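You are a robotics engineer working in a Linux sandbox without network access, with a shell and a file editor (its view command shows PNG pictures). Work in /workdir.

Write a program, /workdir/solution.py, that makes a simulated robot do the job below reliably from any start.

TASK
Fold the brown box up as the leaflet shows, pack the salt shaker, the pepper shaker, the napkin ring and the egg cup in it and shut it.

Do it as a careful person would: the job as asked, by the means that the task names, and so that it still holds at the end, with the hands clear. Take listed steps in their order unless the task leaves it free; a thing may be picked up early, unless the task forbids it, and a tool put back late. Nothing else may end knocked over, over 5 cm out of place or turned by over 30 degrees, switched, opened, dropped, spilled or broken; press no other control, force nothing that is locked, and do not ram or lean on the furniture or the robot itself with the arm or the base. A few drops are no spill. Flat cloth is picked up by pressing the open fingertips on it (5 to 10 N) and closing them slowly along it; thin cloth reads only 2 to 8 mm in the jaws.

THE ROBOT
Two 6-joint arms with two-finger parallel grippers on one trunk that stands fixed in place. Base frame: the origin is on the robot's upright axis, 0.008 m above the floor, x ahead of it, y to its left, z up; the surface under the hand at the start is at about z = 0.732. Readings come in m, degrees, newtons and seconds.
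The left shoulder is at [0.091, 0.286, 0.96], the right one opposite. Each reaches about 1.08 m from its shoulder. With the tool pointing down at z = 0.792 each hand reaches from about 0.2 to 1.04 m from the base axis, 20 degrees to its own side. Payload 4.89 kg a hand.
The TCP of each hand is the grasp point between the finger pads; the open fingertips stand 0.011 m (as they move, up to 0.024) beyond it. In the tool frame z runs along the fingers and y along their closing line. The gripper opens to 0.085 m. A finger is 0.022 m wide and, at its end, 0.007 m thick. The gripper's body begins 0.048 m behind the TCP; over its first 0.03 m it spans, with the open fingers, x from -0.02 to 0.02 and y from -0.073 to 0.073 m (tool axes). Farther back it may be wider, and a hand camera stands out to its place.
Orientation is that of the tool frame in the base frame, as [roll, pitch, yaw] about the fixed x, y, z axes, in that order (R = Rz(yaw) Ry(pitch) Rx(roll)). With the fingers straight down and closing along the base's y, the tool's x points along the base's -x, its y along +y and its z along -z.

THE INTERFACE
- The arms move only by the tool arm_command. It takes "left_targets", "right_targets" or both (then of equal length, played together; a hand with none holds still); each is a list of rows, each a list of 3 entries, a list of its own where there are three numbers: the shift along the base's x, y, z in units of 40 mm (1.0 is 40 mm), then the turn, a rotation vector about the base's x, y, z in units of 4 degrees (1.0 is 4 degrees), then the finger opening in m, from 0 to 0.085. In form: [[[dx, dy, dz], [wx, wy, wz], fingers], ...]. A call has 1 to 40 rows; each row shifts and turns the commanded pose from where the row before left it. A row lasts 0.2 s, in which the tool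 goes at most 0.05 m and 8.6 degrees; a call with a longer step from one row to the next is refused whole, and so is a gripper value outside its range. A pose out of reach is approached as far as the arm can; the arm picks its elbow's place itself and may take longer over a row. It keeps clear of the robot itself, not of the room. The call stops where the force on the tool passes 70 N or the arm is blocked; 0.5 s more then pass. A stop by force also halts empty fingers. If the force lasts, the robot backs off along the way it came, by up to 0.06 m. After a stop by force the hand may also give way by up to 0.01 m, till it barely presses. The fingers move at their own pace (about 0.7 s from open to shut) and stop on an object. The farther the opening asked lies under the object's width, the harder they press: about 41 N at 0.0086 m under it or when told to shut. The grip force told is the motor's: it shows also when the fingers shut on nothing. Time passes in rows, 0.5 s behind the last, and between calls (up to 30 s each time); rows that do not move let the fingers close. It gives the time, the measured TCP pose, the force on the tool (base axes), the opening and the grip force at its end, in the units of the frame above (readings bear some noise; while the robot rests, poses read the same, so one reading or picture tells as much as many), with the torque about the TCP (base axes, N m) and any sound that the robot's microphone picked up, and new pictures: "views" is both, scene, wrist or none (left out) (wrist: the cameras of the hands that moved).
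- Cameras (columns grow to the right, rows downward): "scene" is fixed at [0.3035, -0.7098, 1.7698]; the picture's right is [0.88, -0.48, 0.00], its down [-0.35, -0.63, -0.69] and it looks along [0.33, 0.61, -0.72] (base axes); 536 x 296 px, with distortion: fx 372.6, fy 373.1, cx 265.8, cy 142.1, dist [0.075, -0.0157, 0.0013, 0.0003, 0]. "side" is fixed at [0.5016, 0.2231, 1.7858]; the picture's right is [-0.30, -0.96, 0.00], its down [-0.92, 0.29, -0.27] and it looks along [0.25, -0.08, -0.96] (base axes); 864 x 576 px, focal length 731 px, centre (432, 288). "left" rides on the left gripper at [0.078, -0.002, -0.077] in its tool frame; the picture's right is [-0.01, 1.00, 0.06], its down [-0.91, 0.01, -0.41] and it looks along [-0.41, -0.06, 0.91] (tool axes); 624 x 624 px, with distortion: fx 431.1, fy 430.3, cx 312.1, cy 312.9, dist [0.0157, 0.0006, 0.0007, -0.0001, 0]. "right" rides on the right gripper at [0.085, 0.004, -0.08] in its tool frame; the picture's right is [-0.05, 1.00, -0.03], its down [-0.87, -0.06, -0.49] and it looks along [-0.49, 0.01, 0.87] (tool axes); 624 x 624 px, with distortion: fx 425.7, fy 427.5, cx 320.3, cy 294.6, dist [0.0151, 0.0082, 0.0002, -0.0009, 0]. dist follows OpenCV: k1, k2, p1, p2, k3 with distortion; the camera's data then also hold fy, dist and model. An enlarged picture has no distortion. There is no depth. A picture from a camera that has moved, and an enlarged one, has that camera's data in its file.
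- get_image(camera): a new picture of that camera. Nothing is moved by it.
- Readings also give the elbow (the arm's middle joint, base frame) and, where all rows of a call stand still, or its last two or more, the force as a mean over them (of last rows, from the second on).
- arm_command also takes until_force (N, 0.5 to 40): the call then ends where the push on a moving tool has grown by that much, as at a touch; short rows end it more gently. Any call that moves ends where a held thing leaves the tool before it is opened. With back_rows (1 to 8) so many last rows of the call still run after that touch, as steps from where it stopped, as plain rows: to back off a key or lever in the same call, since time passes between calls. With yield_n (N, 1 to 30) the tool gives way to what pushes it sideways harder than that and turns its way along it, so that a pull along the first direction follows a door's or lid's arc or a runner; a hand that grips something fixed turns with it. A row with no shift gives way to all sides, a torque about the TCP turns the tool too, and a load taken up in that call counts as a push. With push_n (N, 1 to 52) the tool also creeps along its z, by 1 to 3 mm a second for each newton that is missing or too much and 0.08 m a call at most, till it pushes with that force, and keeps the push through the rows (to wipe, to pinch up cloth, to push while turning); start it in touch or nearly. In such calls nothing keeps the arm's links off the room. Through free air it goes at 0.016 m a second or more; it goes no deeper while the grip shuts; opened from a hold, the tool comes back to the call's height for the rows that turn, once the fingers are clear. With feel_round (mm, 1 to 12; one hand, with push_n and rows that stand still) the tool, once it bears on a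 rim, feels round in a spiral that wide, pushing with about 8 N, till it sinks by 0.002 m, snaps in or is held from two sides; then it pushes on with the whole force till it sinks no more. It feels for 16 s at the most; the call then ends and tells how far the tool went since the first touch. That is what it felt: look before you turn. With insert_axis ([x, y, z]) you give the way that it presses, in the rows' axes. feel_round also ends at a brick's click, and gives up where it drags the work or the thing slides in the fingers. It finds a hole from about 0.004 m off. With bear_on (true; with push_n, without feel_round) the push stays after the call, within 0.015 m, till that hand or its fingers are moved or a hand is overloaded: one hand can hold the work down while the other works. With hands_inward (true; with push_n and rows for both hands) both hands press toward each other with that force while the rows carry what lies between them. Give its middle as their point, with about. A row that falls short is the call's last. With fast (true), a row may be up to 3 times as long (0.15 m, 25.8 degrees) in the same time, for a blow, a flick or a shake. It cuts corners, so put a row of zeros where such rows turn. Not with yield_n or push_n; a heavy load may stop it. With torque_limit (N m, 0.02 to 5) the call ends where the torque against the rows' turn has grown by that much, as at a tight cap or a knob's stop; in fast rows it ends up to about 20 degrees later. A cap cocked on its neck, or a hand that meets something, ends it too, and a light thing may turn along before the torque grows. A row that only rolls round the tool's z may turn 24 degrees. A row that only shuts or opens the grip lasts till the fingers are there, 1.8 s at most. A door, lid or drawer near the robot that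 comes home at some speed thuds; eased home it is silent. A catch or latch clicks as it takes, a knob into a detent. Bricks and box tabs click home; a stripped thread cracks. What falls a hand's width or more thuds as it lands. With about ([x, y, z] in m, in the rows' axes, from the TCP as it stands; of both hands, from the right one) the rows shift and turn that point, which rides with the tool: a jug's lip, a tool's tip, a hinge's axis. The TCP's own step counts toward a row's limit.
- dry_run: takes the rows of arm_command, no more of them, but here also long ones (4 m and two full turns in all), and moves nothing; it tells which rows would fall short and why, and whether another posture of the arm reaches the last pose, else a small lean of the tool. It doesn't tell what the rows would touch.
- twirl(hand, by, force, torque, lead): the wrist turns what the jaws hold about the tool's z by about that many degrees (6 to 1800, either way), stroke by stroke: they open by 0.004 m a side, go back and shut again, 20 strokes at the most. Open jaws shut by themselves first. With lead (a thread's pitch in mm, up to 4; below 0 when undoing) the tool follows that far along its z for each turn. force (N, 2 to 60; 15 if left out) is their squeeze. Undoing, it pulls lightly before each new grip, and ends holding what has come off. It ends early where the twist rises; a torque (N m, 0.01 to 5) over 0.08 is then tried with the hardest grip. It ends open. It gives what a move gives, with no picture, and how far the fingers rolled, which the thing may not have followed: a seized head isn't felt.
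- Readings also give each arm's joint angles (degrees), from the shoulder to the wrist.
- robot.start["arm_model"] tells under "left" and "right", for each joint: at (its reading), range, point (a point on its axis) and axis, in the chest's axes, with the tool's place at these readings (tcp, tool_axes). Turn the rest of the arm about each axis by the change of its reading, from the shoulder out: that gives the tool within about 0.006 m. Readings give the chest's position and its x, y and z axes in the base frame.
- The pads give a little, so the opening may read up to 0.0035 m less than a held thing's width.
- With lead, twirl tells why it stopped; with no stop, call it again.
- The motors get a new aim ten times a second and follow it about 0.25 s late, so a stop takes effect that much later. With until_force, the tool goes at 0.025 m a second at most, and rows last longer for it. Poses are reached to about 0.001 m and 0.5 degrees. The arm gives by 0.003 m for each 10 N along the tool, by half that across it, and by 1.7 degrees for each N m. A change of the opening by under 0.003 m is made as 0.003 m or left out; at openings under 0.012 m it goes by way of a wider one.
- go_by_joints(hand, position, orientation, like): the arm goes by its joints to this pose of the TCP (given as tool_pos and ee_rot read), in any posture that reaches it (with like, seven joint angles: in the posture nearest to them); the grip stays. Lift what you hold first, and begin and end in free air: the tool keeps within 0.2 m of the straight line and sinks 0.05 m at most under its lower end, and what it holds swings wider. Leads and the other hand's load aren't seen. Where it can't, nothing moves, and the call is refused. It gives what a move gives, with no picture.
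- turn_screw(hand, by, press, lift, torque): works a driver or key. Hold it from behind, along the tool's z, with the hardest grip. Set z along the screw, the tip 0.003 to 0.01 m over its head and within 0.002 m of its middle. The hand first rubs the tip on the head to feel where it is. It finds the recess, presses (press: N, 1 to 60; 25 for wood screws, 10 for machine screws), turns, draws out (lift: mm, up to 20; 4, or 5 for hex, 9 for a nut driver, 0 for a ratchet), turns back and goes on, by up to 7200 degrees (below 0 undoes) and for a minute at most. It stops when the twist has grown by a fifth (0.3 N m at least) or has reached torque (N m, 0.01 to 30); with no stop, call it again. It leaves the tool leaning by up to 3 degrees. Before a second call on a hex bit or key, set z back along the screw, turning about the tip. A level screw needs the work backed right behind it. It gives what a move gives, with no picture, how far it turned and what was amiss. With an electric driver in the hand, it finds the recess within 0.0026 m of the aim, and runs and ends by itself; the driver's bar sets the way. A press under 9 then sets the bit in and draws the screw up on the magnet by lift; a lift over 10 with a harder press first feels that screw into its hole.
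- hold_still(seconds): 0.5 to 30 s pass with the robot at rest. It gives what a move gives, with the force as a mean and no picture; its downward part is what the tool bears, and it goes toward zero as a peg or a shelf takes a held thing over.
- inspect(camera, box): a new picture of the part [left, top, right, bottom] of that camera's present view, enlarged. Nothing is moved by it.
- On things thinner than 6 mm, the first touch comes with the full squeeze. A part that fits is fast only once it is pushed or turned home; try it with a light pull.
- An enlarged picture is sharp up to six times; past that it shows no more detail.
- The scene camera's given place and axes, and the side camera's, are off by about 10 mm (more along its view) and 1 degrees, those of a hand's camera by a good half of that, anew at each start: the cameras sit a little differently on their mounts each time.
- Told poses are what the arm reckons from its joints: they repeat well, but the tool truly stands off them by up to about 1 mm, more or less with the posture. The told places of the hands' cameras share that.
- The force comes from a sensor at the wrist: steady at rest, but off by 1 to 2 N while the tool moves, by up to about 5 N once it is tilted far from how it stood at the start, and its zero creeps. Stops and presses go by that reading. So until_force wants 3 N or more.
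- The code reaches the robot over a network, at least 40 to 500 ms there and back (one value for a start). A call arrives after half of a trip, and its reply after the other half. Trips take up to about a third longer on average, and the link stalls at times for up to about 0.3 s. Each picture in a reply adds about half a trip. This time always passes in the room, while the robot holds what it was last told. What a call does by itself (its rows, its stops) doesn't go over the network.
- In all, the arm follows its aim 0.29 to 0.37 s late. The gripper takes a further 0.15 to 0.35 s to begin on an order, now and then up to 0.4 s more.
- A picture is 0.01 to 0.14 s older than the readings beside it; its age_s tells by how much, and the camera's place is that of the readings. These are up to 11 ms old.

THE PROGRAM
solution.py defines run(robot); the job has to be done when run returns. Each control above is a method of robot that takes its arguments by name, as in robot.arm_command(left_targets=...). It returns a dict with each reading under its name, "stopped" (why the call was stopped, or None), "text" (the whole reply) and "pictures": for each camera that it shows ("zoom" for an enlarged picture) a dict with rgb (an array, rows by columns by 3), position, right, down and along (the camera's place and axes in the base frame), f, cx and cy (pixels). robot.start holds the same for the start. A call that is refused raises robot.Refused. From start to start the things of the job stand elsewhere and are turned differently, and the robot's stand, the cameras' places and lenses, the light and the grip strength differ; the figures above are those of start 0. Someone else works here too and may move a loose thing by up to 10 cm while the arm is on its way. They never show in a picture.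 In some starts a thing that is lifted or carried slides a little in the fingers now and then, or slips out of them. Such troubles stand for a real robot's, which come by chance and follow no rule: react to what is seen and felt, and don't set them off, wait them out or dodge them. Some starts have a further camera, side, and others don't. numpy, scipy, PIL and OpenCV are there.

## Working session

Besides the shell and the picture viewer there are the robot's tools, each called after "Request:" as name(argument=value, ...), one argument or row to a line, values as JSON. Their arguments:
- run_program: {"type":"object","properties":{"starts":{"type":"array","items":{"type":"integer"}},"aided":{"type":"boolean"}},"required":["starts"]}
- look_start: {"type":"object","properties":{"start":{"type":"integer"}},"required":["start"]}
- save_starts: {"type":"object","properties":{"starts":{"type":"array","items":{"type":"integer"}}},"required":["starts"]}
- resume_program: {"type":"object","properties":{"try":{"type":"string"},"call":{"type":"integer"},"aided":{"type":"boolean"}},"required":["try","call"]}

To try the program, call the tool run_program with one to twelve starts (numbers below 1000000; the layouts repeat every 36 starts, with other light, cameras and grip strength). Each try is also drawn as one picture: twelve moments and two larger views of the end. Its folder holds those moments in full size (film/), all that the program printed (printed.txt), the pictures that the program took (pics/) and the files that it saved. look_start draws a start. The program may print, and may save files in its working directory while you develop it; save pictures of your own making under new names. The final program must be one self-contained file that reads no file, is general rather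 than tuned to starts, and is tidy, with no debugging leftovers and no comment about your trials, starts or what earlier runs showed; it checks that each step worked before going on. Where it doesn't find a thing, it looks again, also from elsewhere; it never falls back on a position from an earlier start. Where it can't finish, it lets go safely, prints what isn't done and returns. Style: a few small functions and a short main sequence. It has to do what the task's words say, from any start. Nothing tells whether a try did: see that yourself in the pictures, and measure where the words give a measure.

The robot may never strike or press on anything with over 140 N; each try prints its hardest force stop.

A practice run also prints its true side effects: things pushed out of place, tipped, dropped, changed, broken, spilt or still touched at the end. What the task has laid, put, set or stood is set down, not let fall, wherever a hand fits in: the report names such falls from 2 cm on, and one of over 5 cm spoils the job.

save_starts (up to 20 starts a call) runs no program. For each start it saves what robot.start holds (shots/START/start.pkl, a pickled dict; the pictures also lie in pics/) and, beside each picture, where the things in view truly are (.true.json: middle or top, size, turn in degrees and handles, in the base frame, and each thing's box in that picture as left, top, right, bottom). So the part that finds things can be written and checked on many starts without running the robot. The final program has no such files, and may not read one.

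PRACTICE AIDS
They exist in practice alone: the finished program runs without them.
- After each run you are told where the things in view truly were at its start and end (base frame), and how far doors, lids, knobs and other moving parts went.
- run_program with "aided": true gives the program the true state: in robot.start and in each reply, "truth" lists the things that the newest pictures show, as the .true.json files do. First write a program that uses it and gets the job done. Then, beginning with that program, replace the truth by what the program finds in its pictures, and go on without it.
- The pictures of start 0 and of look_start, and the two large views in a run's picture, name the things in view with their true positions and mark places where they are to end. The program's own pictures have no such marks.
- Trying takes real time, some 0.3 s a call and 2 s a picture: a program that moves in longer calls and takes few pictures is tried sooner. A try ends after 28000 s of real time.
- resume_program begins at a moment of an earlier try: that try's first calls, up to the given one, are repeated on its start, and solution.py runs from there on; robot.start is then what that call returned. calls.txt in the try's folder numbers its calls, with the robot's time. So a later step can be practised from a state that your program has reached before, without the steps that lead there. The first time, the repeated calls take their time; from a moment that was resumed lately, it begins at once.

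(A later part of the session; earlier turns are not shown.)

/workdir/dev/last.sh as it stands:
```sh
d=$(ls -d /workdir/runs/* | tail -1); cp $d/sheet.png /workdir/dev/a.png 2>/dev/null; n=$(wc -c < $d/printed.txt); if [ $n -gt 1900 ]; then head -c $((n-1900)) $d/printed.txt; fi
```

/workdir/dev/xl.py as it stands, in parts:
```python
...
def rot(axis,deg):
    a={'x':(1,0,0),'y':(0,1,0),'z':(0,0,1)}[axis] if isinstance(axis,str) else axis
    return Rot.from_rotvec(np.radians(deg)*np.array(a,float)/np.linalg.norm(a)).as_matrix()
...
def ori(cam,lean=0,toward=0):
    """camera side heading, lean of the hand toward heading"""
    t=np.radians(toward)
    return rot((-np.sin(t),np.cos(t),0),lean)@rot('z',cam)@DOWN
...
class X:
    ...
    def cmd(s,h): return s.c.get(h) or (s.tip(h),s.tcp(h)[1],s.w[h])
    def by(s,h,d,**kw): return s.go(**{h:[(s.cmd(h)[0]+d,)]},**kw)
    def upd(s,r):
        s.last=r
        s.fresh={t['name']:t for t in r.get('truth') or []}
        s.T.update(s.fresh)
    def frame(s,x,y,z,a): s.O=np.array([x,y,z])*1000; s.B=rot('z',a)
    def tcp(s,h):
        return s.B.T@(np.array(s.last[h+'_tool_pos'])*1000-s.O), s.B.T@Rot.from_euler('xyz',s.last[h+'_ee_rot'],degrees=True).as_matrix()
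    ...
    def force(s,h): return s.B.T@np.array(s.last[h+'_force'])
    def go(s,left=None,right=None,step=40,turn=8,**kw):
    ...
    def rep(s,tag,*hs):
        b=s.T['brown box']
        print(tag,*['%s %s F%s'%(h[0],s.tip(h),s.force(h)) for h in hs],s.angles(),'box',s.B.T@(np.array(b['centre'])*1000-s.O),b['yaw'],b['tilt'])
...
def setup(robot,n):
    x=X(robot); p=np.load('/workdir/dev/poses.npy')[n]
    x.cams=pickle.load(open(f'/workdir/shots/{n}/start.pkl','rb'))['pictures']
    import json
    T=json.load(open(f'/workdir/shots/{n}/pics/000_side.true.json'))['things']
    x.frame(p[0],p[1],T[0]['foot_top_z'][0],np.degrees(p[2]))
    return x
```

Request:
run_program(
  starts=[4],
  aided=true,
)

```text
start 4: the program ran to its end; ended at 88 s after 43 calls; force stops 0; side effects: order box is still touched; picture: runs/010_start4/film.png
truly, at the start (base frame, m): brown box middle [0.668, 0.071, 0.74], turned 90.0 degrees; salt shaker middle [0.599, 0.45, 0.759], turned 166.0 degrees; brown box inside top [0.666, 0.071, 0.741], turned 90.0 degrees; pepper shaker middle [0.599, 0.343, 0.759], turned -15.0 degrees; napkin ring middle [0.729, 0.277, 0.752], turned -40.0 degrees; egg cup middle [0.785, 0.341, 0.758], turned 59.0 degrees; brown box left back ear middle [0.555, -0.047, 0.74], turned to 0.0 degrees (shut 90.0, open 0.0); brown box back wall middle [0.554, 0.071, 0.74], turned to -0.0 degrees (shut 90.0, open 0.0); brown box left side middle [0.667, -0.047, 0.74], turned to 0.0 degrees (shut 90.0, open 0.0); brown box left lid wing middle [0.443, -0.036, 0.74], turned to 0.0 degrees (shut 90.0, open 0.0); brown box lid middle [0.446, 0.072, 0.74], turned to 0.0 degrees (shut 90.0, open 0.0); brown box right back ear middle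 [0.556, 0.189, 0.74], turned to 0.0 degrees (shut 90.0, open 0.0); brown box left front ear middle [0.78, -0.047, 0.74], turned to -0.0 degrees (shut 90.0, open 0.0); brown box right lid wing middle [0.443, 0.179, 0.74], turned to 0.0 degrees (shut 90.0, open 0.0); brown box lid flap middle [0.343, 0.072, 0.74], turned to 0.0 degrees (shut 90.0, open 0.0); brown box right side middle [0.668, 0.189, 0.74], turned to 0.0 degrees (shut 90.0, open 0.0)
truly, at the end (base frame, m): brown box middle [0.67, 0.073, 0.74], turned 90.0 degrees; salt shaker middle [0.599, 0.45, 0.759], turned 166.0 degrees; brown box inside top [0.669, 0.073, 0.741], turned 90.0 degrees; pepper shaker middle [0.599, 0.343, 0.759], turned -15.0 degrees; napkin ring middle [0.729, 0.277, 0.752], turned -40.0 degrees; egg cup middle [0.785, 0.341, 0.758], turned 59.0 degrees; brown box left side middle [0.67, -0.045, 0.744], turned to 7.7 degrees (shut 90.0, open 0.0); brown box right side middle [0.67, 0.192, 0.74], turned to 0.0 degrees (shut 90.0, open 0.0); brown box back wall middle [0.557, 0.073, 0.74], turned to 0.0 degrees (shut 90.0, open 0.0); brown box front wall middle [0.784, 0.073, 0.74], turned to 0.1 degrees (shut 90.0, open 0.0); brown box left back ear middle [0.558, -0.044, 0.744], turned to 0.0 degrees (shut 90.0, open 0.0); brown box left front ear middle [0.783, -0.044, 0.744], turned to -0.0 degrees (shut 90.0, open 0.0); brown box wall top middle [0.814, 0.074, 0.74], turned to -0.0 degrees (shut 90.0, open 0.0); brown box right back ear middle [0.558, 0.191, 0.74], turned to 0.0 degrees (shut 90.0, open 0.0); brown box right front ear middle [0.783, 0.192, 0.74], turned to 0.0 degrees (shut 90.0, open 0.0); brown box inner wall middle [0.843, 0.074, 0.74], turned to -0.0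 degrees (shut 90.0, open 0.0)
truly, parts that move: brown box left back ear turns from 90 (shut) to 0 (open) degrees: 0 at the start, 0 to 0 on the way, 0 at the end; brown box back wall turns from 90 (shut) to 0 (open) degrees: -0 at the start, -0 to -0 on the way, 0 at the end; brown box left side turns from 90 (shut) to 0 (open) degrees: 0 at the start, 0 to 25.9 on the way, 7.7 at the end; brown box left lid wing turns from 90 (shut) to 0 (open) degrees: 0 at the start, 0 to 0 on the way, 0 at the end; brown box lid turns from 90 (shut) to 0 (open) degrees: 0 at the start, 0 to 0 on the way, 0 at the end; brown box right back ear turns from 90 (shut) to 0 (open) degrees: 0 at the start, 0 to 0 on the way, 0 at the end; brown box left front ear turns from 90 (shut) to 0 (open) degrees: -0 at the start, -0 to -0 on the way, -0 at the end; brown box right lid wing turns from 90 (shut) to 0 (open) degrees: 0 at the start, 0 to 0 on the way, 0 at the end
0.3 0.  2. ] 90.0 0
arc6 r [  -0.9 -118.8   11.4] F[-0.1  0.1 -0.3] ls=1 box [0.3 0.  2. ] 90.0 0
arc10 r [  -0.8 -117.3   15.9] F[-0.4  0.1 -0.7] ls=1 box [0.3 0.  2. ] 90.0 0
arc20 r [  -0.2 -115.3   24.2] F[-0.7  0.2 -0.7] ls=1 box [0.3 0.  2. ] 90.0 0
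arc30 r [  -0.5 -111.1   33.1] F[-0.4  0.2 -0.8] ls=1 box [0.3 0.  2. ] 90.0 0
down 15 r [  -0.2 -126.6    7.8] F[-0.3  0.6  2.8] ls=1 box [0.3 0.  2. ] 90.0 0
edge r [   0.  -118.9    7.6] F[-0.7 -5.7  3.9] ls=1 box [0.3 0.  2. ] 90.0 0
arc3 r [  -0.1 -118.5    7.9] F[ 0.8 -6.  -1.1] ls=1 box [0.3 0.  2. ] 90.0 0
arc6 r [  -0.  -118.7   10.7] F[ 0.7 -5.7 -1.6] ls=4 box [0.3 0.  2. ] 90.0 0
arc10 r [   0.1 -117.9   14.1] F[ 0.5 -5.6 -2.1] ls=8 box [0.3 0.  2. ] 90.0 0
arc20 r [  -0.  -115.8   21.9] F[ 0.6 -7.7 -2.9] ls=16 box [0.3 0.  2. ] 90.0 0
arc30 r [  -0.5 -108.9   33. ] F[ 0.1 -0.1 -0.6]  box [0.3 0.  2. ] 90.0 0
down 25 r [  -0.2 -127.8   12.5] F[-0.1 -0.1  2.9]  box [0.3 0.  2. ] 90.0 0
edge r [   0.1 -120.3   12.8] F[-0.1 -3.   5.2]  box [0.3 0.  2. ] 90.0 0
arc3 r [   0.  -120.    13.3] F[ 0.7 -3.  -0.9] ls=1 box [1.3 0.  2. ] 90.0 0
arc6 r [   0.2 -119.8   15.5] F[ 0.4 -3.1 -1.5] ls=4 box [1.3 0.  2. ] 90.0 0
arc10 r [   0.  -119.4   19.1] F[ 0.6 -2.8 -2.1] ls=7 box [1.3 0.  2. ] 90.0 0
arc20 r [  -0.7 -115.1   28.9] F[-0.1  0.1 -0.8] ls=1 box [1.3 0.  2. ] 90.0 0
arc30 r [  -0.6 -111.3   37.7] F[-0.4  0.5 -0.8] ls=1 box [1.3 0.  2. ] 90.0 0
down 8 r [  -0.1 -125.5    4.2] F[-1.9 -0.4  4.8] ls=1 box [1.3 0.  2. ] 90.0 0
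edge r [  -0.1 -118.4    4. ] F[ 0.  -6.3  2.8] ls=1 box [1.3 0.  2. ] 90.0 0
arc3 r [  -0.  -118.3    4. ] F[-1.2 -6.4 -0.1] ls=1 box [1.3 0.  2. ] 90.0 0
arc6 r [  -0.1 -118.1    6.7] F[-0.4 -5.6 -0.7] ls=4 box [1.3 0.  2. ] 90.0 0
arc10 r [  -0.  -117.5    9.8] F[ 1.1 -7.1 -1.4] ls=8 box [1.3 0.  2. ] 90.0 0
arc20 r [  -0.1 -115.9   17.9] F[ 0.9 -8.1 -2.7] ls=17 box [1.3 0.  2. ] 90.0 0
arc30 r [  -0.4 -112.    27.5] F[ 0.7 -7.3 -1.5] ls=26 box [1.3 0.  2. ] 90.0 0
in-95 r [ -0.6 -69.3  37.2] F[-0.   0.4 -0.4] ls=8 box [1.3 1.  2. ] 90.0 0
out r [ -0.4 -89.3  37.5] F[0.1 0.4 0. ] ls=8 box [1.3 1.  2. ] 90.0 0
in-80 r [ -0.5 -56.3  36.5] F[-1.5 -5.3 -0.3] ls=8 box [1.3 1.  2. ] 90.0 0
out r [ -0.4 -75.2  37.3] F[-0.3  0.3 -0.3] ls=8 box [1.3 1.  2. ] 90.0 0
in-65 r [  0.5 -46.7  37.4] F[ -1.6 -23.5   2.1] ls=8 box [2.3 3.  2. ] 90.0 0
out r [ -0.7 -59.6  37.3] F[-0.1  0.6 -0.1] ls=8 box [2.3 3.  2. ] 90.0 0
wait l [2.4 2.3 3.9] F[-5.3  8.1 30.1] ls=8 box [2.3 2.  2. ] 90.0 0
```

```bash
cd /workdir; sh dev/last.sh
```

```text
bear l [-0.5  0.2  4.1] F[-9.3  3.1 27.3]  box [0.3 0.  2. ] 90.0 0
down 15 r [  -0.6 -126.2    7.8] F[0.1 0.6 1.5]  box [0.3 0.  2. ] 90.0 0
edge r [  -0.3 -119.1    7.6] F[ 1.  -2.3  1. ]  box [0.3 0.  2. ] 90.0 0
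arc3 r [  -0.3 -118.9    9.8] F[-0.3 -2.1 -1.2] ls=2 box [0.3 0.  2. ] 90.0 0
arc6 r [  -0.9 -118.8   11.4] F[-0.1  0.1 -0.3] ls=1 box [0.3 0.  2. ] 90.0 0
arc10 r [  -0.8 -117.3   15.9] F[-0.4  0.1 -0.7] ls=1 box [0.3 0.  2. ] 90.0 0
arc20 r [  -0.2 -115.3   24.2] F[-0.7  0.2 -0.7] ls=1 box [0.3 0.  2. ] 90.0 0
arc30 r [  -0.5 -111.1   33.1] F[-0.4  0.2 -0.8] ls=1 box [0.3 0.  2. ] 90.0 0
down 15 r [  -0.2 -126.6    7.8] F[-0.3  0.6  2.8] ls=1 box [0.3 0.  2. ] 90.0 0
edge r [   0.  -118.9    7.6] F[-0.7 -5.7  3.9] ls=1 box [0.3 0.  2. ] 90.0 0
arc3 r [  -0.1 -118.5    7.9] F[ 0.8 -6.  -1.1] ls=1 box [0.3 0.  2. ] 90.0 0
arc6 r [  -0.  -118.7   10.7
```

```bash
cd /workdir
cat >> dev/xl.py <<'E'
def sd(a): return np.sin(np.radians(a))
def cd(a): return np.cos(np.radians(a))
def V(*a): return np.array(a,float)
def reframe(x):
    x.upd(x.r.get_image(camera='side')|{k:v for k,v in x.last.items() if k.startswith(('left_','right_'))})
    b=x.T['brown box']; a=b['yaw']-90
    P=[(np.array(x.fresh['brown box '+n]['pivot'][:2])-b['centre'][:2])*k for n,k in(('lid flap',-3),('lid',-1.4),('front wall',.9),('back wall',-.9)) if 'brown box '+n in x.fresh]
    if P:
        d=np.sum(P,0); a2=np.degrees(np.arctan2(d[1],d[0])); a+=np.clip((a2-a+180)%360-180,-.5,.5)
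    x.frame(*b['centre'][:2],x.O[2]/1000,a)
def hold(x,h,p,R,w=0,f=30):
    x.go(**{h:[((*p,80),R,w),((*p,12),)]})
    x.go(**{h:[((*p,0),)]},step=2,until_force=5)
    x.go(**{h:[(None,)]*2},push_n=f,bear_on=True,insert_axis=[0,0,-1])
def fingerpose(H,head,cam,u,z,lean,w):
    R=ori(cam,lean,head); o=V(cd(head),sd(head),0); n=R[:,1]*-np.sign(R[:,1]@o)
    return (V(*H,0)+o*u+V(0,0,z)+n*w/2,R,w)
def prise(x,h,H,head,cam,r,top=40,over=(3,5),w=50,lean=8,log=False):
    P=lambda u,z:fingerpose(H,head,cam,u,z,lean,w)
    x.go(**{h:[P(r+8,70),P(r+6,10)]}); x.go(**{h:[P(r+6,0.1),P(r-over[0],0.1)]},step=3); x.rep('edge',h)
    path=[]
    for f in np.linspace(0,1,13)[1:]:
        a=top*f; o=over[0]+(over[1]-over[0])*min(1,f*3)
        path.append(P((r-o)*cd(a),(r-o)*sd(a)))
    for k in range(0,12,2 if log else 12):
        x.go(**{h:path[k:k+(2 if log else 12)]}); x.rep('prise',h)
    x.go(**{h:[P((r+8)*cd(top),r*sd(top)-5),P(r+8,8)]},step=10); x.rep('let',h)
def drag(x,h,to,yaw,cam=180):
    x.go(**{h:[((0,0,60),ori(cam),85),((0,0,10),)]}); x.go(**{h:[((0,0,-3),)]},step=2,until_force=5)
    x.by(h,(0,0,-5)); x.rep('pressed',h)
    p=x.B.T@(V(*to,0)*1000-x.O); p[2]=x.cmd(h)[0][2]
    x.go(**{h:[(p,ori(cam+yaw-np.degrees(np.arctan2(x.B[1,0],x.B[0,0]))))]},step=12,turn=4); x.rep('dragged',h)
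    x.by(h,(0,0,100)); reframe(x); print(x.O,x.T['brown box']['yaw'])
E
cat > solution.py <<'E'
import sys; sys.path.insert(0,'/workdir/dev')
from xl import *
def run(robot):
    x=setup(robot,4)
    drag(x,'right',(.6,0),0)
    x.go(right=[((0,-140,100),)])
    hold(x,'left',(0,50),ori(180,20,90))
    prise(x,'right',(0,-91.5),-90,180,53.3,log=True)
    P=lambda u,z,l=8:fingerpose((0,-91.5),-90,180,u,z,l,40)
    x.go(right=[P(52,10),P(46,17),P(38,27),P(27,35,10)],step=8); x.rep('swing','right')
    for a,t in ((90,0),(90,15),(110,0),(125,0)):
        x.go(right=[P(33.4/np.tan(np.radians(a))+1.6,35,5)],step=8); x.rep('to%d'%a,'right')
        if t: x.upd(robot.hold_still(seconds=t)); x.rep('held','right')
        x.by('right',(0,-22,0),step=8); x.rep('off','right')
    x.upd(robot.hold_still(seconds=25)); x.rep('wait')
    x.go(right=[P(20,35,5),P(50,35,5)],step=8); x.rep('back','right')
    x.go(right=[P(20,35,5),P(20,100,5),P(200,100,5)],step=20); x.rep('off','right')
    x.by('left',(0,0,80))
    drag(x,'left',(.6,-0.02),45)
E
```

```text
(no output)
```

Request:
run_program(
  starts=[4],
  aided=true,
)

```text
start 4: the program ran to its end; ended at 108 s after 39 calls; force stops 0; side effects: none; picture: runs/011_start4/film.png
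truly, at the start (base frame, m): brown box middle [0.668, 0.071, 0.74], turned 90.0 degrees; salt shaker middle [0.599, 0.45, 0.759], turned 166.0 degrees; brown box inside top [0.666, 0.071, 0.741], turned 90.0 degrees; pepper shaker middle [0.599, 0.343, 0.759], turned -15.0 degrees; napkin ring middle [0.729, 0.277, 0.752], turned -40.0 degrees; egg cup middle [0.785, 0.341, 0.758], turned 59.0 degrees; brown box left back ear middle [0.555, -0.047, 0.74], turned to 0.0 degrees (shut 90.0, open 0.0); brown box back wall middle [0.554, 0.071, 0.74], turned to -0.0 degrees (shut 90.0, open 0.0); brown box left side middle [0.667, -0.047, 0.74], turned to 0.0 degrees (shut 90.0, open 0.0); brown box left lid wing middle [0.443, -0.036, 0.74], turned to 0.0 degrees (shut 90.0, open 0.0); brown box lid middle [0.446, 0.072, 0.74], turned to 0.0 degrees (shut 90.0, open 0.0); brown box right back ear middle [0.556, 0.189, 0.74], turned to 0.0 degrees (shut 90.0, open 0.0); brown box left front ear middle [0.78, -0.047, 0.74], turned to -0.0 degrees (shut 90.0, open 0.0); brown box right lid wing middle [0.443, 0.179, 0.74], turned to 0.0 degrees (shut 90.0, open 0.0); brown box lid flap middle [0.343, 0.072, 0.74], turned to 0.0 degrees (shut 90.0, open 0.0); brown box right side middle [0.668, 0.189, 0.74], turned to 0.0 degrees (shut 90.0, open 0.0)
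truly, at the end (base frame, m): brown box middle [0.594, -0.015, 0.74], turned 94.0 degrees; salt shaker middle [0.599, 0.45, 0.759], turned 166.0 degrees; brown box inside top [0.592, -0.015, 0.742], turned 94.0 degrees; pepper shaker middle [0.599, 0.343, 0.759], turned -15.0 degrees; napkin ring middle [0.729, 0.277, 0.752], turned -40.0 degrees; egg cup middle [0.785, 0.341, 0.758], turned 59.0 degrees; brown box front wall middle [0.707, -0.008, 0.74], turned to 0.0 degrees (shut 90.0, open 0.0); brown box left side middle [0.601, -0.133, 0.74], turned to 0.0 degrees (shut 90.0, open 0.0); brown box back wall middle [0.481, -0.023, 0.74], turned to -0.0 degrees (shut 90.0, open 0.0); brown box right side middle [0.586, 0.103, 0.74], turned to 0.0 degrees (shut 90.0, open 0.0); brown box left front ear middle [0.714, -0.126, 0.74], turned to 0.0 degrees (shut 90.0, open 0.0); brown box wall top middle [0.736, -0.006, 0.74], turned to -0.0 degrees (shut 90.0, open 0.0); brown box right front ear middle [0.698, 0.11, 0.74], turned to 0.0 degrees (shut 90.0, open 0.0); brown box left back ear middle [0.489, -0.14, 0.74], turned to 0.0 degrees (shut 90.0, open 0.0); brown box inner wall middle [0.766, -0.004, 0.74], turned to -0.0 degrees (shut 90.0, open 0.0); brown box right back ear middle [0.474, 0.095, 0.74], turned to 0.0 degrees (shut 90.0, open 0.0)
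truly, parts that move: brown box left back ear turns from 90 (shut) to 0 (open) degrees: 0 at the start, 0 to 0 on the way, 0 at the end; brown box back wall turns from 90 (shut) to 0 (open) degrees: -0 at the start, -0 to -0 on the way, -0 at the end; brown box left side turns from 90 (shut) to 0 (open) degrees: 0 at the start, 0 to 0 on the way, 0 at the end; brown box left lid wing turns from 90 (shut) to 0 (open) degrees: 0 at the start, 0 to 0 on the way, 0 at the end; brown box lid turns from 90 (shut) to 0 (open) degrees: 0 at the start, 0 to 0 on the way, 0 at the end; brown box right back ear turns from 90 (shut) to 0 (open) degrees: 0 at the start, 0 to 0 on the way, 0 at the end; brown box left front ear turns from 90 (shut) to 0 (open) degrees: -0 at the start, -0 to -0 on the way, 0 at the end; brown box right lid wing turns from 90 (shut) to 0 (open) degrees: 0 at the start, 0 to 0 on the way, 0 at the end
pressed r [-0.3  0.1  2.7] F[-2.5 -1.6 10.1]  box [0.3 0.  2. ] 90.0 0
dragged r [-65.5 -70.4   2.2] F[2.8 2.5 8.6]  box [-58.5 -59.2   2. ] 88.0 0
[608.  11. 738.] 88.0
edge r [ 60.4 -59.2   6.8] F[ 0.3 -3.7  6.1]  box [0. 0. 2.] 88.0 0
prise r [ 59.7 -55.6   9.3] F[ 0.2 -0.2 -0.6]  box [0. 0. 2.] 88.0 0
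prise r [ 59.6 -54.1  14.5] F[-0.3  0.3  0. ]  box [0. 0. 2.] 88.0 0
prise r [ 59.9 -52.2  19.7] F[-0.1  0.1 -0.5]  box [0. 0. 2.] 88.0 0
prise r [ 59.8 -50.4  24.8] F[-0.   0.2 -0.7]  box [0. 0. 2.] 88.0 0
prise r [ 60.3 -47.8  29. ] F[ 0.3  0.3 -0.4]  box [0. 0. 2.] 88.0 0
prise r [ 59.9 -44.4  34. ] F[ 0.1  0.1 -0.4]  box [0. 0. 2.] 88.0 0
let r [ 60.2 -68.7  10.9] F[-0.3 -0.  -0.1]  box [1. 0. 2.] 88.0 0
swing r [ 59.8 -39.2  38. ] F[-0.5  0.1 -0.6]  box [1. 0. 2.] 88.0 0
to90 r [ 60.  -13.5  36.4] F[-0.2  0.1  0.3]  box [1. 0. 2.] 88.0 0
off r [ 59.9 -36.   36. ] F[-0.   0.4  0.1]  box [1. 0. 2.] 88.0 0
to90 r [ 59.3 -13.6  36.1] F[-0.2 -0.2 -0.4]  box [1. 0. 2.] 88.0 0
held r [ 59.3 -13.8  36.1] F[ 0.  -0.2 -0.4]  box [1. 0. 2.] 88.0 0
off r [ 59.4 -35.3  36.3] F[-0.3  0.6 -0.1]  box [1. 0. 2.] 88.0 0
to110 r [59.6 -1.7 36. ] F[-0.   0.1 -0.1]  box [1. 0. 2.] 88.0 0
off r [ 59.  -23.6  35.6] F[0.1 0.3 0. ]  box [1. 0. 2.] 88.0 0
to125 r [59.5  9.6 35.9] F[-0.5  0.1  0.3]  box [1. 0. 2.] 88.0 0
off r [ 58.9 -12.4  36.5] F[-0.   0.6 -0.1]  box [1. 0. 2.] 88.0 0
wait  box [2.  0.1 2. ] 88.0 0
back r [ 58.7 -61.7  36.3] F[-0.1  0.7 -0.1]  box [2.  0.1 2. ] 88.0 0
off r [  59.  -212.1  101. ] F[-0.   0.6  0.2]  box [2.  0.1 2. ] 88.0 0
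pressed l [-1.9 -0.4  3. ] F[-2.9 -0.5 12.3]  box [1. 0. 2.] 88.0 0
dragged l [ -4.8 -28.7   2.4] F[ 0.5  3.8 11.5]  box [-13.1 -26.5   2. ] 94.0 0
   > stopped in row 3 (left hand): the held thing left the tool; the commanded pose is now the measured one
[594. -15. 738.] 94.0
```

```bash
cd /workdir; sh dev/last.sh
```

```text
(no output)
```

```bash
cd /workdir; python3 - <<'E'
s=open('dev/xl.py').read()
s=s.replace("s.B=rot('z',a)\n","s.B=rot('z',a); s.c={}\n")
s+='''
def drag2(x,to,yaw,pl=(60,60),pr=(-220,-60),press=4):
    x.go(left=[((*pl,60),ori(180),0),((*pl,10),)],right=[((*pr,60),ori(180),0),((*pr,10),)])
    x.go(left=[((*pl,3-press),)],right=[((*pr,3-press),)],step=3); x.rep('pressed','left','right')
    d=x.B.T@(V(*to,0)*1000-x.O); d[2]=0; a=yaw-np.degrees(np.arctan2(x.B[1,0],x.B[0,0]))
    F=np.linspace(0,1,11)[1:]
    x.go(left=[(d*f+rot('z',a*f)@V(*pl,3-press),) for f in F],right=[(d*f+rot('z',a*f)@V(*pr,3-press),) for f in F]); x.rep('dragged','left','right')
    x.go(left=[(x.cmd('left')[0]+(0,0,80),)],right=[(x.cmd('right')[0]+(0,0,80),)]); reframe(x); print(x.O,x.T['brown box']['yaw'])
'''
open('dev/xl.py','w').write(s)
s=open('solution.py').read()
s=s.replace("drag(x,'right',(.6,0),0)","drag2(x,(.62,0),0)").replace("drag(x,'left',(.6,-0.02),45)","drag2(x,(.62,0.03),60)")
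open('solution.py','w').write(s)
E
```

```text
(no output)
```

Request:
run_program(
  starts=[4],
  aided=true,
)

```text
start 4: the program ran to its end; ended at 107 s after 37 calls; force stops 1, the hardest at 115 N; side effects: none; picture: runs/012_start4/film.png
truly, at the start (base frame, m): brown box middle [0.668, 0.071, 0.74], turned 90.0 degrees; salt shaker middle [0.599, 0.45, 0.759], turned 166.0 degrees; brown box inside top [0.666, 0.071, 0.741], turned 90.0 degrees; pepper shaker middle [0.599, 0.343, 0.759], turned -15.0 degrees; napkin ring middle [0.729, 0.277, 0.752], turned -40.0 degrees; egg cup middle [0.785, 0.341, 0.758], turned 59.0 degrees; brown box left back ear middle [0.555, -0.047, 0.74], turned to 0.0 degrees (shut 90.0, open 0.0); brown box back wall middle [0.554, 0.071, 0.74], turned to -0.0 degrees (shut 90.0, open 0.0); brown box left side middle [0.667, -0.047, 0.74], turned to 0.0 degrees (shut 90.0, open 0.0); brown box left lid wing middle [0.443, -0.036, 0.74], turned to 0.0 degrees (shut 90.0, open 0.0); brown box lid middle [0.446, 0.072, 0.74], turned to 0.0 degrees (shut 90.0, open 0.0); brown box right back ear middle [0.556, 0.189, 0.74], turned to 0.0 degrees (shut 90.0, open 0.0); brown box left front ear middle [0.78, -0.047, 0.74], turned to -0.0 degrees (shut 90.0, open 0.0); brown box right lid wing middle [0.443, 0.179, 0.74], turned to 0.0 degrees (shut 90.0, open 0.0); brown box lid flap middle [0.343, 0.072, 0.74], turned to 0.0 degrees (shut 90.0, open 0.0); brown box right side middle [0.668, 0.189, 0.74], turned to 0.0 degrees (shut 90.0, open 0.0)
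truly, at the end (base frame, m): brown box middle [0.602, 0.033, 0.74], turned 102.0 degrees; salt shaker middle [0.599, 0.45, 0.759], turned 166.0 degrees; brown box inside top [0.6, 0.032, 0.742], turned 102.0 degrees; pepper shaker middle [0.599, 0.343, 0.759], turned -15.0 degrees; napkin ring middle [0.729, 0.277, 0.752], turned -40.0 degrees; egg cup middle [0.785, 0.341, 0.758], turned 59.0 degrees; brown box left back ear middle [0.513, -0.093, 0.763], turned to 0.0 degrees (shut 90.0, open 0.0); brown box right side middle [0.578, 0.148, 0.74], turned to 0.1 degrees (shut 90.0, open 0.0); brown box right front ear middle [0.688, 0.171, 0.74], turned to 0.0 degrees (shut 90.0, open 0.0); brown box left lid wing middle [0.403, -0.118, 0.74], turned to 0.0 degrees (shut 90.0, open 0.0); brown box front wall middle [0.713, 0.056, 0.74], turned to 0.0 degrees (shut 90.0, open 0.0); brown box wall top middle [0.742, 0.062, 0.74], turned to -0.0 degrees (shut 90.0, open 0.0); brown box inner wall middle [0.771, 0.068, 0.74], turned to -0.0 degrees (shut 90.0, open 0.0); brown box left side middle [0.623, -0.07, 0.763], turned to 59.4 degrees (shut 90.0, open 0.0); brown box left front ear middle [0.733, -0.047, 0.763], turned to 0.0 degrees (shut 90.0, open 0.0); brown box back wall middle [0.491, 0.01, 0.74], turned to 0.0 degrees (shut 90.0, open 0.0)
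truly, parts that move: brown box left back ear turns from 90 (shut) to 0 (open) degrees: 0 at the start, 0 to 0 on the way, 0 at the end; brown box back wall turns from 90 (shut) to 0 (open) degrees: -0 at the start, -0 to -0 on the way, 0 at the end; brown box left side turns from 90 (shut) to 0 (open) degrees: 0 at the start, 0 to 118.9 on the way, 59.4 at the end; brown box left lid wing turns from 90 (shut) to 0 (open) degrees: 0 at the start, 0 to 0.1 on the way, 0 at the end; brown box lid turns from 90 (shut) to 0 (open) degrees: 0 at the start, 0 to 0 on the way, -0 at the end; brown box right back ear turns from 90 (shut) to 0 (open) degrees: 0 at the start, 0 to 0 on the way, 0 at the end; brown box left front ear turns from 90 (shut) to 0 (open) degrees: -0 at the start, -0 to -0 on the way, 0 at the end; brown box right lid wing turns from 90 (shut) to 0 (open) degrees: 0 at the start, 0 to 0 on the way, 0 at the end
pressed l [59.4 59.2  3.4] F[-2.2  0.7  8.6] r [-220.7  -59.5    2.8] F[-1.5 -2.   9.9]  box [0.3 0.  2. ] 90.0 0
dragged l [ 13.6 -10.1   3.5] F[1.2 3.2 8.9] r [-266.8 -129.1    2.8] F[ 3.3  4.  10.7]  box [-39.5 -60.1   2. ] 90.0 0
[628.  11. 738.] 90.0
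edge r [   0.1 -119.     4.2] F[ 0.9 -4.5  0. ]  box [0. 0. 2.] 90.0 0
prise r [   0.1 -118.6    9.4] F[ 0.6 -6.7 -2. ] ls=6 box [0. 0. 2.] 90.0 0
prise r [   0.2 -117.2   14.3] F[ 1.2 -9.3 -2.4] ls=12 box [0. 0. 2.] 90.0 0
prise r [   0.  -115.7   19.4] F[ 1.1 -8.3 -2.2] ls=17 box [0. 0. 2.] 90.0 0
prise r [   0.4 -113.3   25.6] F[ 0.9 -8.9 -1.6] ls=24 box [0. 0. 2.] 90.0 0
prise r [   0.4 -110.4   30.6] F[ 1.  -9.8  0.2] ls=30 box [0. 0. 2.] 90.0 0
prise r [   0.2 -107.1   35.5] F[-0.3 -9.1  1.1] ls=37 box [0. 0. 2.] 90.0 0
let r [  -0.2 -129.    12.5] F[ 0.6  0.6 -0.4] ls=14 box [0. 0. 2.] 90.0 0
swing r [   0.5 -104.1   43.2] F[ -3.1 -14.2   8.9] ls=49 box [ 1. -0.  2.] 90.0 0
to90 r [  0.3 -74.9  37.7] F[ 0.5 -2.9  1.1] ls=85 box [1. 1. 2.] 90.0 0
off r [ -0.1 -95.5  37.2] F[ 0.3 -0.3 -1.2] ls=63 box [ 1. -0.  2.] 90.0 0
to90 r [ -0.  -75.1  38.1] F[-0.3 -3.7  1.9] ls=85 box [ 1. -0.  2.] 90.0 0
held r [  0.3 -75.   38.1] F[ 0.2 -3.7  1.8] ls=85 box [ 1. -0.  2.] 90.0 0
off r [  0.2 -95.9  37.2] F[-0.2 -0.3 -0.6] ls=62 box [ 1. -0.  2.] 90.0 0
to110 r [  0.2 -62.7  37.6] F[ 1.2 -4.7 -0.1] ls=104 box [ 1. -0.  2.] 90.0 0
off r [  0.2 -83.1  37.4] F[ 0.4 -0.4 -1.2] ls=76 box [ 1. -0.  2.] 90.0 0
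to125 r [ -0.  -52.7  36.6] F[-0.1 -4.3 -0.6] ls=119 box [ 1. -0.  2.] 90.0 0
off r [  0.3 -73.   37.5] F[ 0.1 -1.2 -0.1] ls=89 box [ 1. -0.  2.] 90.0 0
wait ls=89 box [ 2. -0.  2.] 90.0 0
back r [   0.  -122.3   37.4] F[0.1 0.5 0. ] ls=60 box [ 2. -0.  2.] 90.0 0
off r [   0.4 -271.5  101.7] F[0.3 0.6 0.1] ls=60 box [ 2. -0.  2.] 90.0 0
pressed l [58.6 59.   3.2] F[-11.3   4.6  37. ] r [-219.3  -60.6    3. ] F[-2.2 -3.2  9.7]  box [ 2. -0.  2.] 90.0 0
   > stops so far: 1, the hardest at 115 N | stopped in row 8 (right hand): the force on the tool passed its limit at 115 N (the readings are from after the stop); the commanded pose is now the measured one
dragged l [14.6 92.1  3.6] F[-1.9  0.2  3.7] r [-147.2 -166.1    0.2] F[ 0.4  0.5 -0.2] ls=59 box [-26.9  22.1   2. ] 102.0 0
   > stops so far: 1, the hardest at 115 N
[602.  33. 738.] 102.0
```

```bash
cd /workdir; sh dev/last.sh
```

```text
pressed l [59.4 59.2  3.4] F[-2.2  0.7  8.6] r [-220.7  -59.5    2.8] F[-1.5 -2.   9.9]  box [0.3 0.  2. ] 90.0 0
dragged l [ 13.6 -10.1   3.5] F[1.2 3.2 8.9] r [-266.8 -129.1    2.8] F[ 3.3  4.  10.7]  box [-39.5 -60.1   2. ] 90.0 0
[628.  11. 738.] 90.0
edge r [   0.1 -119.     4.2] F[ 0.9 -4.5  0. ]  box [0. 0. 2.] 90.0 0
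prise r [   0.1 -118.6    9.4] F[ 0.6 -6.7 -2. ] ls=6 box [0. 0. 2.] 90.0 0
prise r [   0.2 -117.2   14
```

View /workdir/runs/012_start4/film.png

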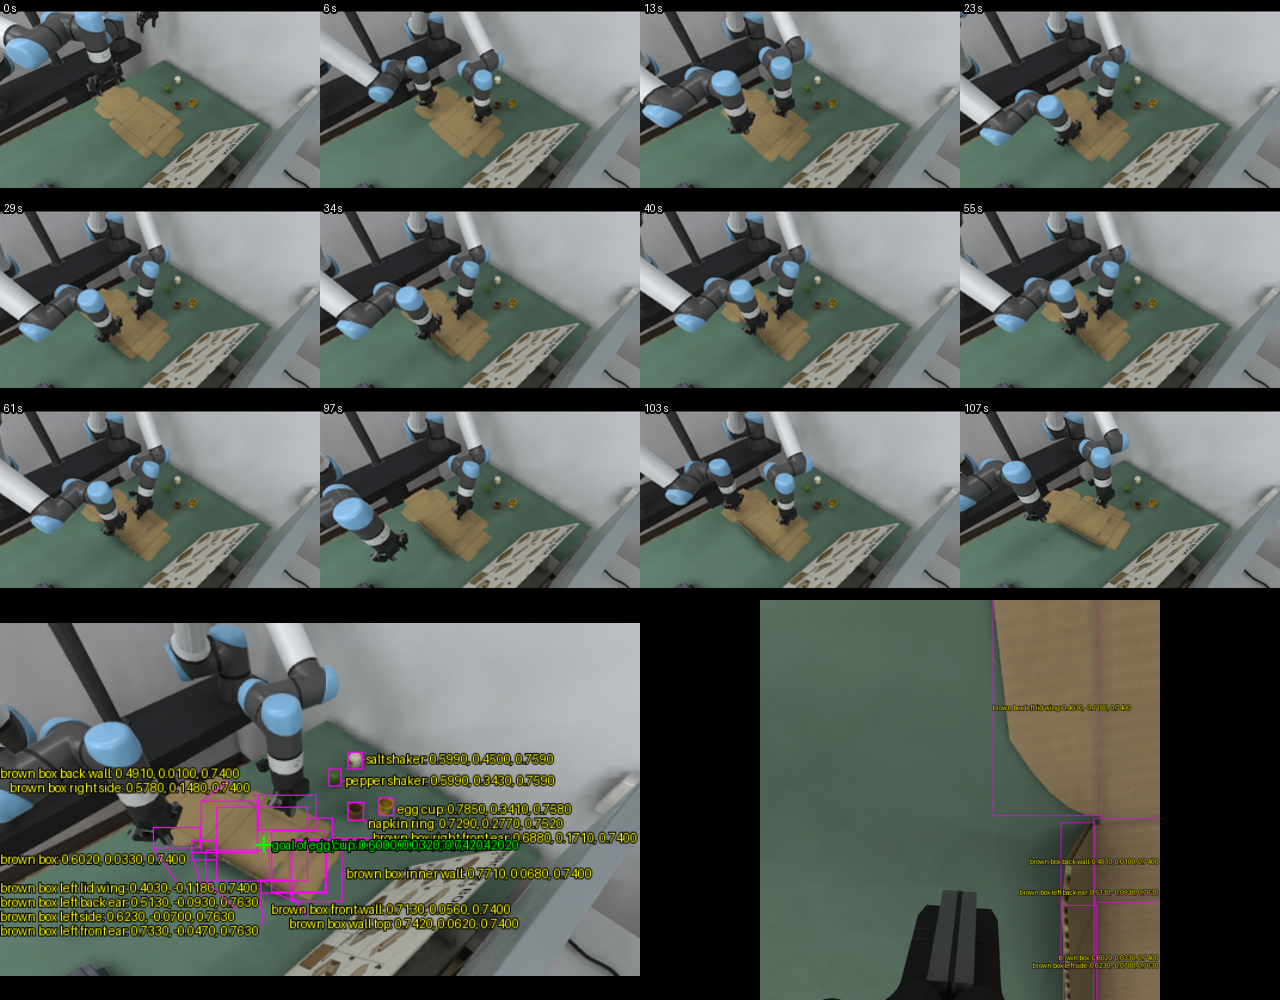

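```bash
cd /workdir; cat runs/012_start4/calls.txt | tr '\n' ';'
```

```text
1 3.8 s arm_command;2 5.6 s arm_command;3 8.5 s arm_command;4 9.8 s arm_command;5 10.1 s get_image;6 12.6 s arm_command;7 14.5 s arm_command;8 16.7 s arm_command;9 18.0 s arm_command;10 19.7 s arm_command;11 22.1 s arm_command;12 23.4 s arm_command;13 24.7 s arm_command;14 26.0 s arm_command;15 27.4 s arm_command;16 28.7 s arm_command;17 30.0 s arm_command;18 31.9 s arm_command;19 34.3 s arm_command;20 36.6 s arm_command;21 38.2 s arm_command;22 39.7 s arm_command;23 55.5 s hold_still;24 57.1 s arm_command;25 59.1 s arm_command;26 60.6 s arm_command;27 62.5 s arm_command;28 64.0 s arm_command;29 89.8 s hold_still;30 92.2 s arm_command;31 97.0 s arm_command;32 98.3 s arm_command;33 101.2 s arm_command;34 103.0 s arm_command;35 105.3 s arm_command;36 106.6 s arm_command;37 106.9 s get_image;
```

```bash
cd /workdir
cat > solution.py <<'E'
import sys; sys.path.insert(0,'/workdir/dev')
from xl import *
def run(robot):
    x=setup(robot,4); reframe(x)
    x.by('left',(0,0,80)); x.c={}
    hold(x,'left',(0,60),ori(90,25,90))
    def P(a,r=40,l=0):
        return fingerpose((0,-91.5),-90,180,r*cd(a)+(1.6+6)*sd(a),1.6+r*sd(a)-1.6*cd(a),l,0)
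    x.go(right=[(None,None,0)])
    x.go(right=[((0,-150,60),),((0,-150,30),),((0,-125,35),)],step=20)
    for a,t in ((122,0),(122,20),(140,0),(155,0),(168,0),(177,0)):
        x.go(right=[P(b) for b in np.linspace(90,a,8)],step=8); x.rep('to%d'%a,'right')
        if t: x.upd(robot.hold_still(seconds=t)); x.rep('held','right')
        f=np.linalg.norm(x.force('right'))
        x.go(right=[P(b) for b in np.linspace(a,90,6)]+[((0,-150,35),)],step=10); x.rep('off','right')
        if f>12: break
    x.upd(robot.hold_still(seconds=25)); x.rep('wait')
E
```

```text
(no output)
```

Request:
resume_program(
  try="012_start4",
  call=31,
  aided=true,
)

```text
start 4: the program ran to its end; ended at 185 s after 17 calls; force stops 0; side effects: order box is still touched; picture: runs/013_start4/film.png
truly, at the start (base frame, m): brown box middle [0.668, 0.071, 0.74], turned 90.0 degrees; salt shaker middle [0.599, 0.45, 0.759], turned 166.0 degrees; brown box inside top [0.666, 0.071, 0.741], turned 90.0 degrees; pepper shaker middle [0.599, 0.343, 0.759], turned -15.0 degrees; napkin ring middle [0.729, 0.277, 0.752], turned -40.0 degrees; egg cup middle [0.785, 0.341, 0.758], turned 59.0 degrees; brown box left back ear middle [0.555, -0.047, 0.74], turned to 0.0 degrees (shut 90.0, open 0.0); brown box back wall middle [0.554, 0.071, 0.74], turned to -0.0 degrees (shut 90.0, open 0.0); brown box left side middle [0.667, -0.047, 0.74], turned to 0.0 degrees (shut 90.0, open 0.0); brown box left lid wing middle [0.443, -0.036, 0.74], turned to 0.0 degrees (shut 90.0, open 0.0); brown box lid middle [0.446, 0.072, 0.74], turned to 0.0 degrees (shut 90.0, open 0.0); brown box right back ear middle [0.556, 0.189, 0.74], turned to 0.0 degrees (shut 90.0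, open 0.0); brown box left front ear middle [0.78, -0.047, 0.74], turned to -0.0 degrees (shut 90.0, open 0.0); brown box right lid wing middle [0.443, 0.179, 0.74], turned to 0.0 degrees (shut 90.0, open 0.0); brown box lid flap middle [0.343, 0.072, 0.74], turned to 0.0 degrees (shut 90.0, open 0.0); brown box right side middle [0.668, 0.189, 0.74], turned to 0.0 degrees (shut 90.0, open 0.0)
truly, at the end (base frame, m): brown box middle [0.631, 0.012, 0.74], turned 90.0 degrees; salt shaker middle [0.599, 0.45, 0.759], turned 166.0 degrees; brown box inside top [0.629, 0.012, 0.741], turned 90.0 degrees; pepper shaker middle [0.599, 0.343, 0.759], turned -15.0 degrees; napkin ring middle [0.729, 0.277, 0.752], turned -40.0 degrees; egg cup middle [0.785, 0.341, 0.758], turned 59.0 degrees; brown box right side middle [0.631, 0.13, 0.74], turned to 0.0 degrees (shut 90.0, open 0.0); brown box left side middle [0.631, -0.084, 0.766], turned to 81.1 degrees (shut 90.0, open 0.0); brown box right front ear middle [0.743, 0.13, 0.74], turned to 0.0 degrees (shut 90.0, open 0.0); brown box left back ear middle [0.519, -0.089, 0.765], turned to -10.0 degrees (shut 90.0, open 0.0); brown box right back ear middle [0.518, 0.13, 0.74], turned to 0.0 degrees (shut 90.0, open 0.0); brown box left front ear middle [0.743, -0.089, 0.765], turned to -10.1 degrees (shut 90.0, open 0.0); brown box front wall middle [0.744, 0.012, 0.74], turned to 0.0 degrees (shut 90.0, open 0.0); brown box back wall middle [0.518, 0.012, 0.74], turned to 0.0 degrees (shut 90.0, open 0.0); brown box wall top middle [0.774, 0.012, 0.74], turned to -0.0 degrees (shut 90.0, open 0.0); brown box inner wall middle [0.803, 0.012, 0.74], turned to -0.0 degrees (shut 90.0, open 0.0)
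truly, parts that move: brown box left back ear turns from 90 (shut) to 0 (open) degrees: 0 at the start, -21.5 to 0 on the way, -10 at the end; brown box back wall turns from 90 (shut) to 0 (open) degrees: -0 at the start, -0 to -0 on the way, 0 at the end; brown box left side turns from 90 (shut) to 0 (open) degrees: 0 at the start, 0 to 145.5 on the way, 81.1 at the end; brown box left lid wing turns from 90 (shut) to 0 (open) degrees: 0 at the start, 0 to 0.1 on the way, 0.1 at the end; brown box lid turns from 90 (shut) to 0 (open) degrees: 0 at the start, 0 to 0 on the way, 0 at the end; brown box right back ear turns from 90 (shut) to 0 (open) degrees: 0 at the start, 0 to 0 on the way, 0 at the end; brown box left front ear turns from 90 (shut) to 0 (open) degrees: -0 at the start, -21.5 to -0 on the way, -10.1 at the end; brown box right lid wing turns from 90 (shut) to 0 (open) degrees: 0 at the start, 0 to 0 on the way, 0 at the end
to122 r [ -0.1 -77.5  36.3] F[-0.3 -3.1  0.7] ls=122 box [-1.  1.  2.] 90.0 0
off r [  -0.2 -149.7   34.9] F[-0.1  0.5  0.1] ls=65 box [0. 1. 2.] 90.0 0
to122 r [ -0.4 -77.2  35.9] F[-0.6 -3.   0.8] ls=123 box [0. 1. 2.] 90.0 0
held r [  0.  -77.1  36. ] F[ 0.5 -2.2  0. ] ls=123 box [0. 1. 2.] 90.0 0
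off r [   0.  -150.    34.7] F[-0.2  0.5 -0.2] ls=72 box [0. 1. 2.] 90.0 0
to140 r [  0.2 -67.4  29.4] F[-1.1 -5.5  3.2] lbe=-4 lfe=-4 ls=137 box [0. 1. 2.] 90.0 0
off r [   0.1 -149.5   34.2] F[0.  0.6 0.2] lbe=-1 lfe=-1 ls=76 box [0. 1. 2.] 90.0 0
to155 r [  0.1 -63.2  23.9] F[ -1.9 -14.5  12.7] lbe=-22 lfe=-22 ls=146 box [1. 1. 2.] 90.0 0
off r [  -0.4 -150.5   33.5] F[ 0.   0.9 -0.2] lbe=-10 lfe=-10 ls=81 box [1. 1. 2.] 90.0 0
wait lbe=-10 lfe=-10 ls=81 box [1. 1. 2.] 90.0 0
```

```bash
cd /workdir; cat > solution.py <<'E'
import sys; sys.path.insert(0,'/workdir/dev')
from xl import *
import time
def run(robot):
    x=setup(robot,4); reframe(x); t0=time.time()
    x.by('left',(0,0,80)); x.c={}
    hold(x,'left',(0,60),ori(90,25,90),f=20)
    def P(a,r=40,l=0):
        return fingerpose((0,-91.5),-90,180,r*cd(a)+(1.6+6)*sd(a),1.6+r*sd(a)-1.6*cd(a),l,0)
    x.go(right=[(None,None,0)])
    x.go(right=[((0,-150,60),),((0,-150,30),),((0,-125,35),)],step=20)
    for a,t in ((132,0),(132,0),(132,0),(132,5),(132,10),(132,20),(132,30),(132,90)):
        x.go(right=[((0,-125,35),)]+[P(b) for b in np.linspace(90,a,5)],step=8)
        for k in range(0,t,30): x.upd(robot.hold_still(seconds=min(t,30)))
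        x.rep('held %d'%t,'right')
        x.go(right=[P(b) for b in np.linspace(a,90,3)]+[((0,-150,35),)],step=20); x.rep('off')
    x.upd(robot.hold_still(seconds=30)); x.upd(robot.hold_still(seconds=30)); x.rep('wait'); print(time.time()-t0)
E
```

```text
(no output)
```

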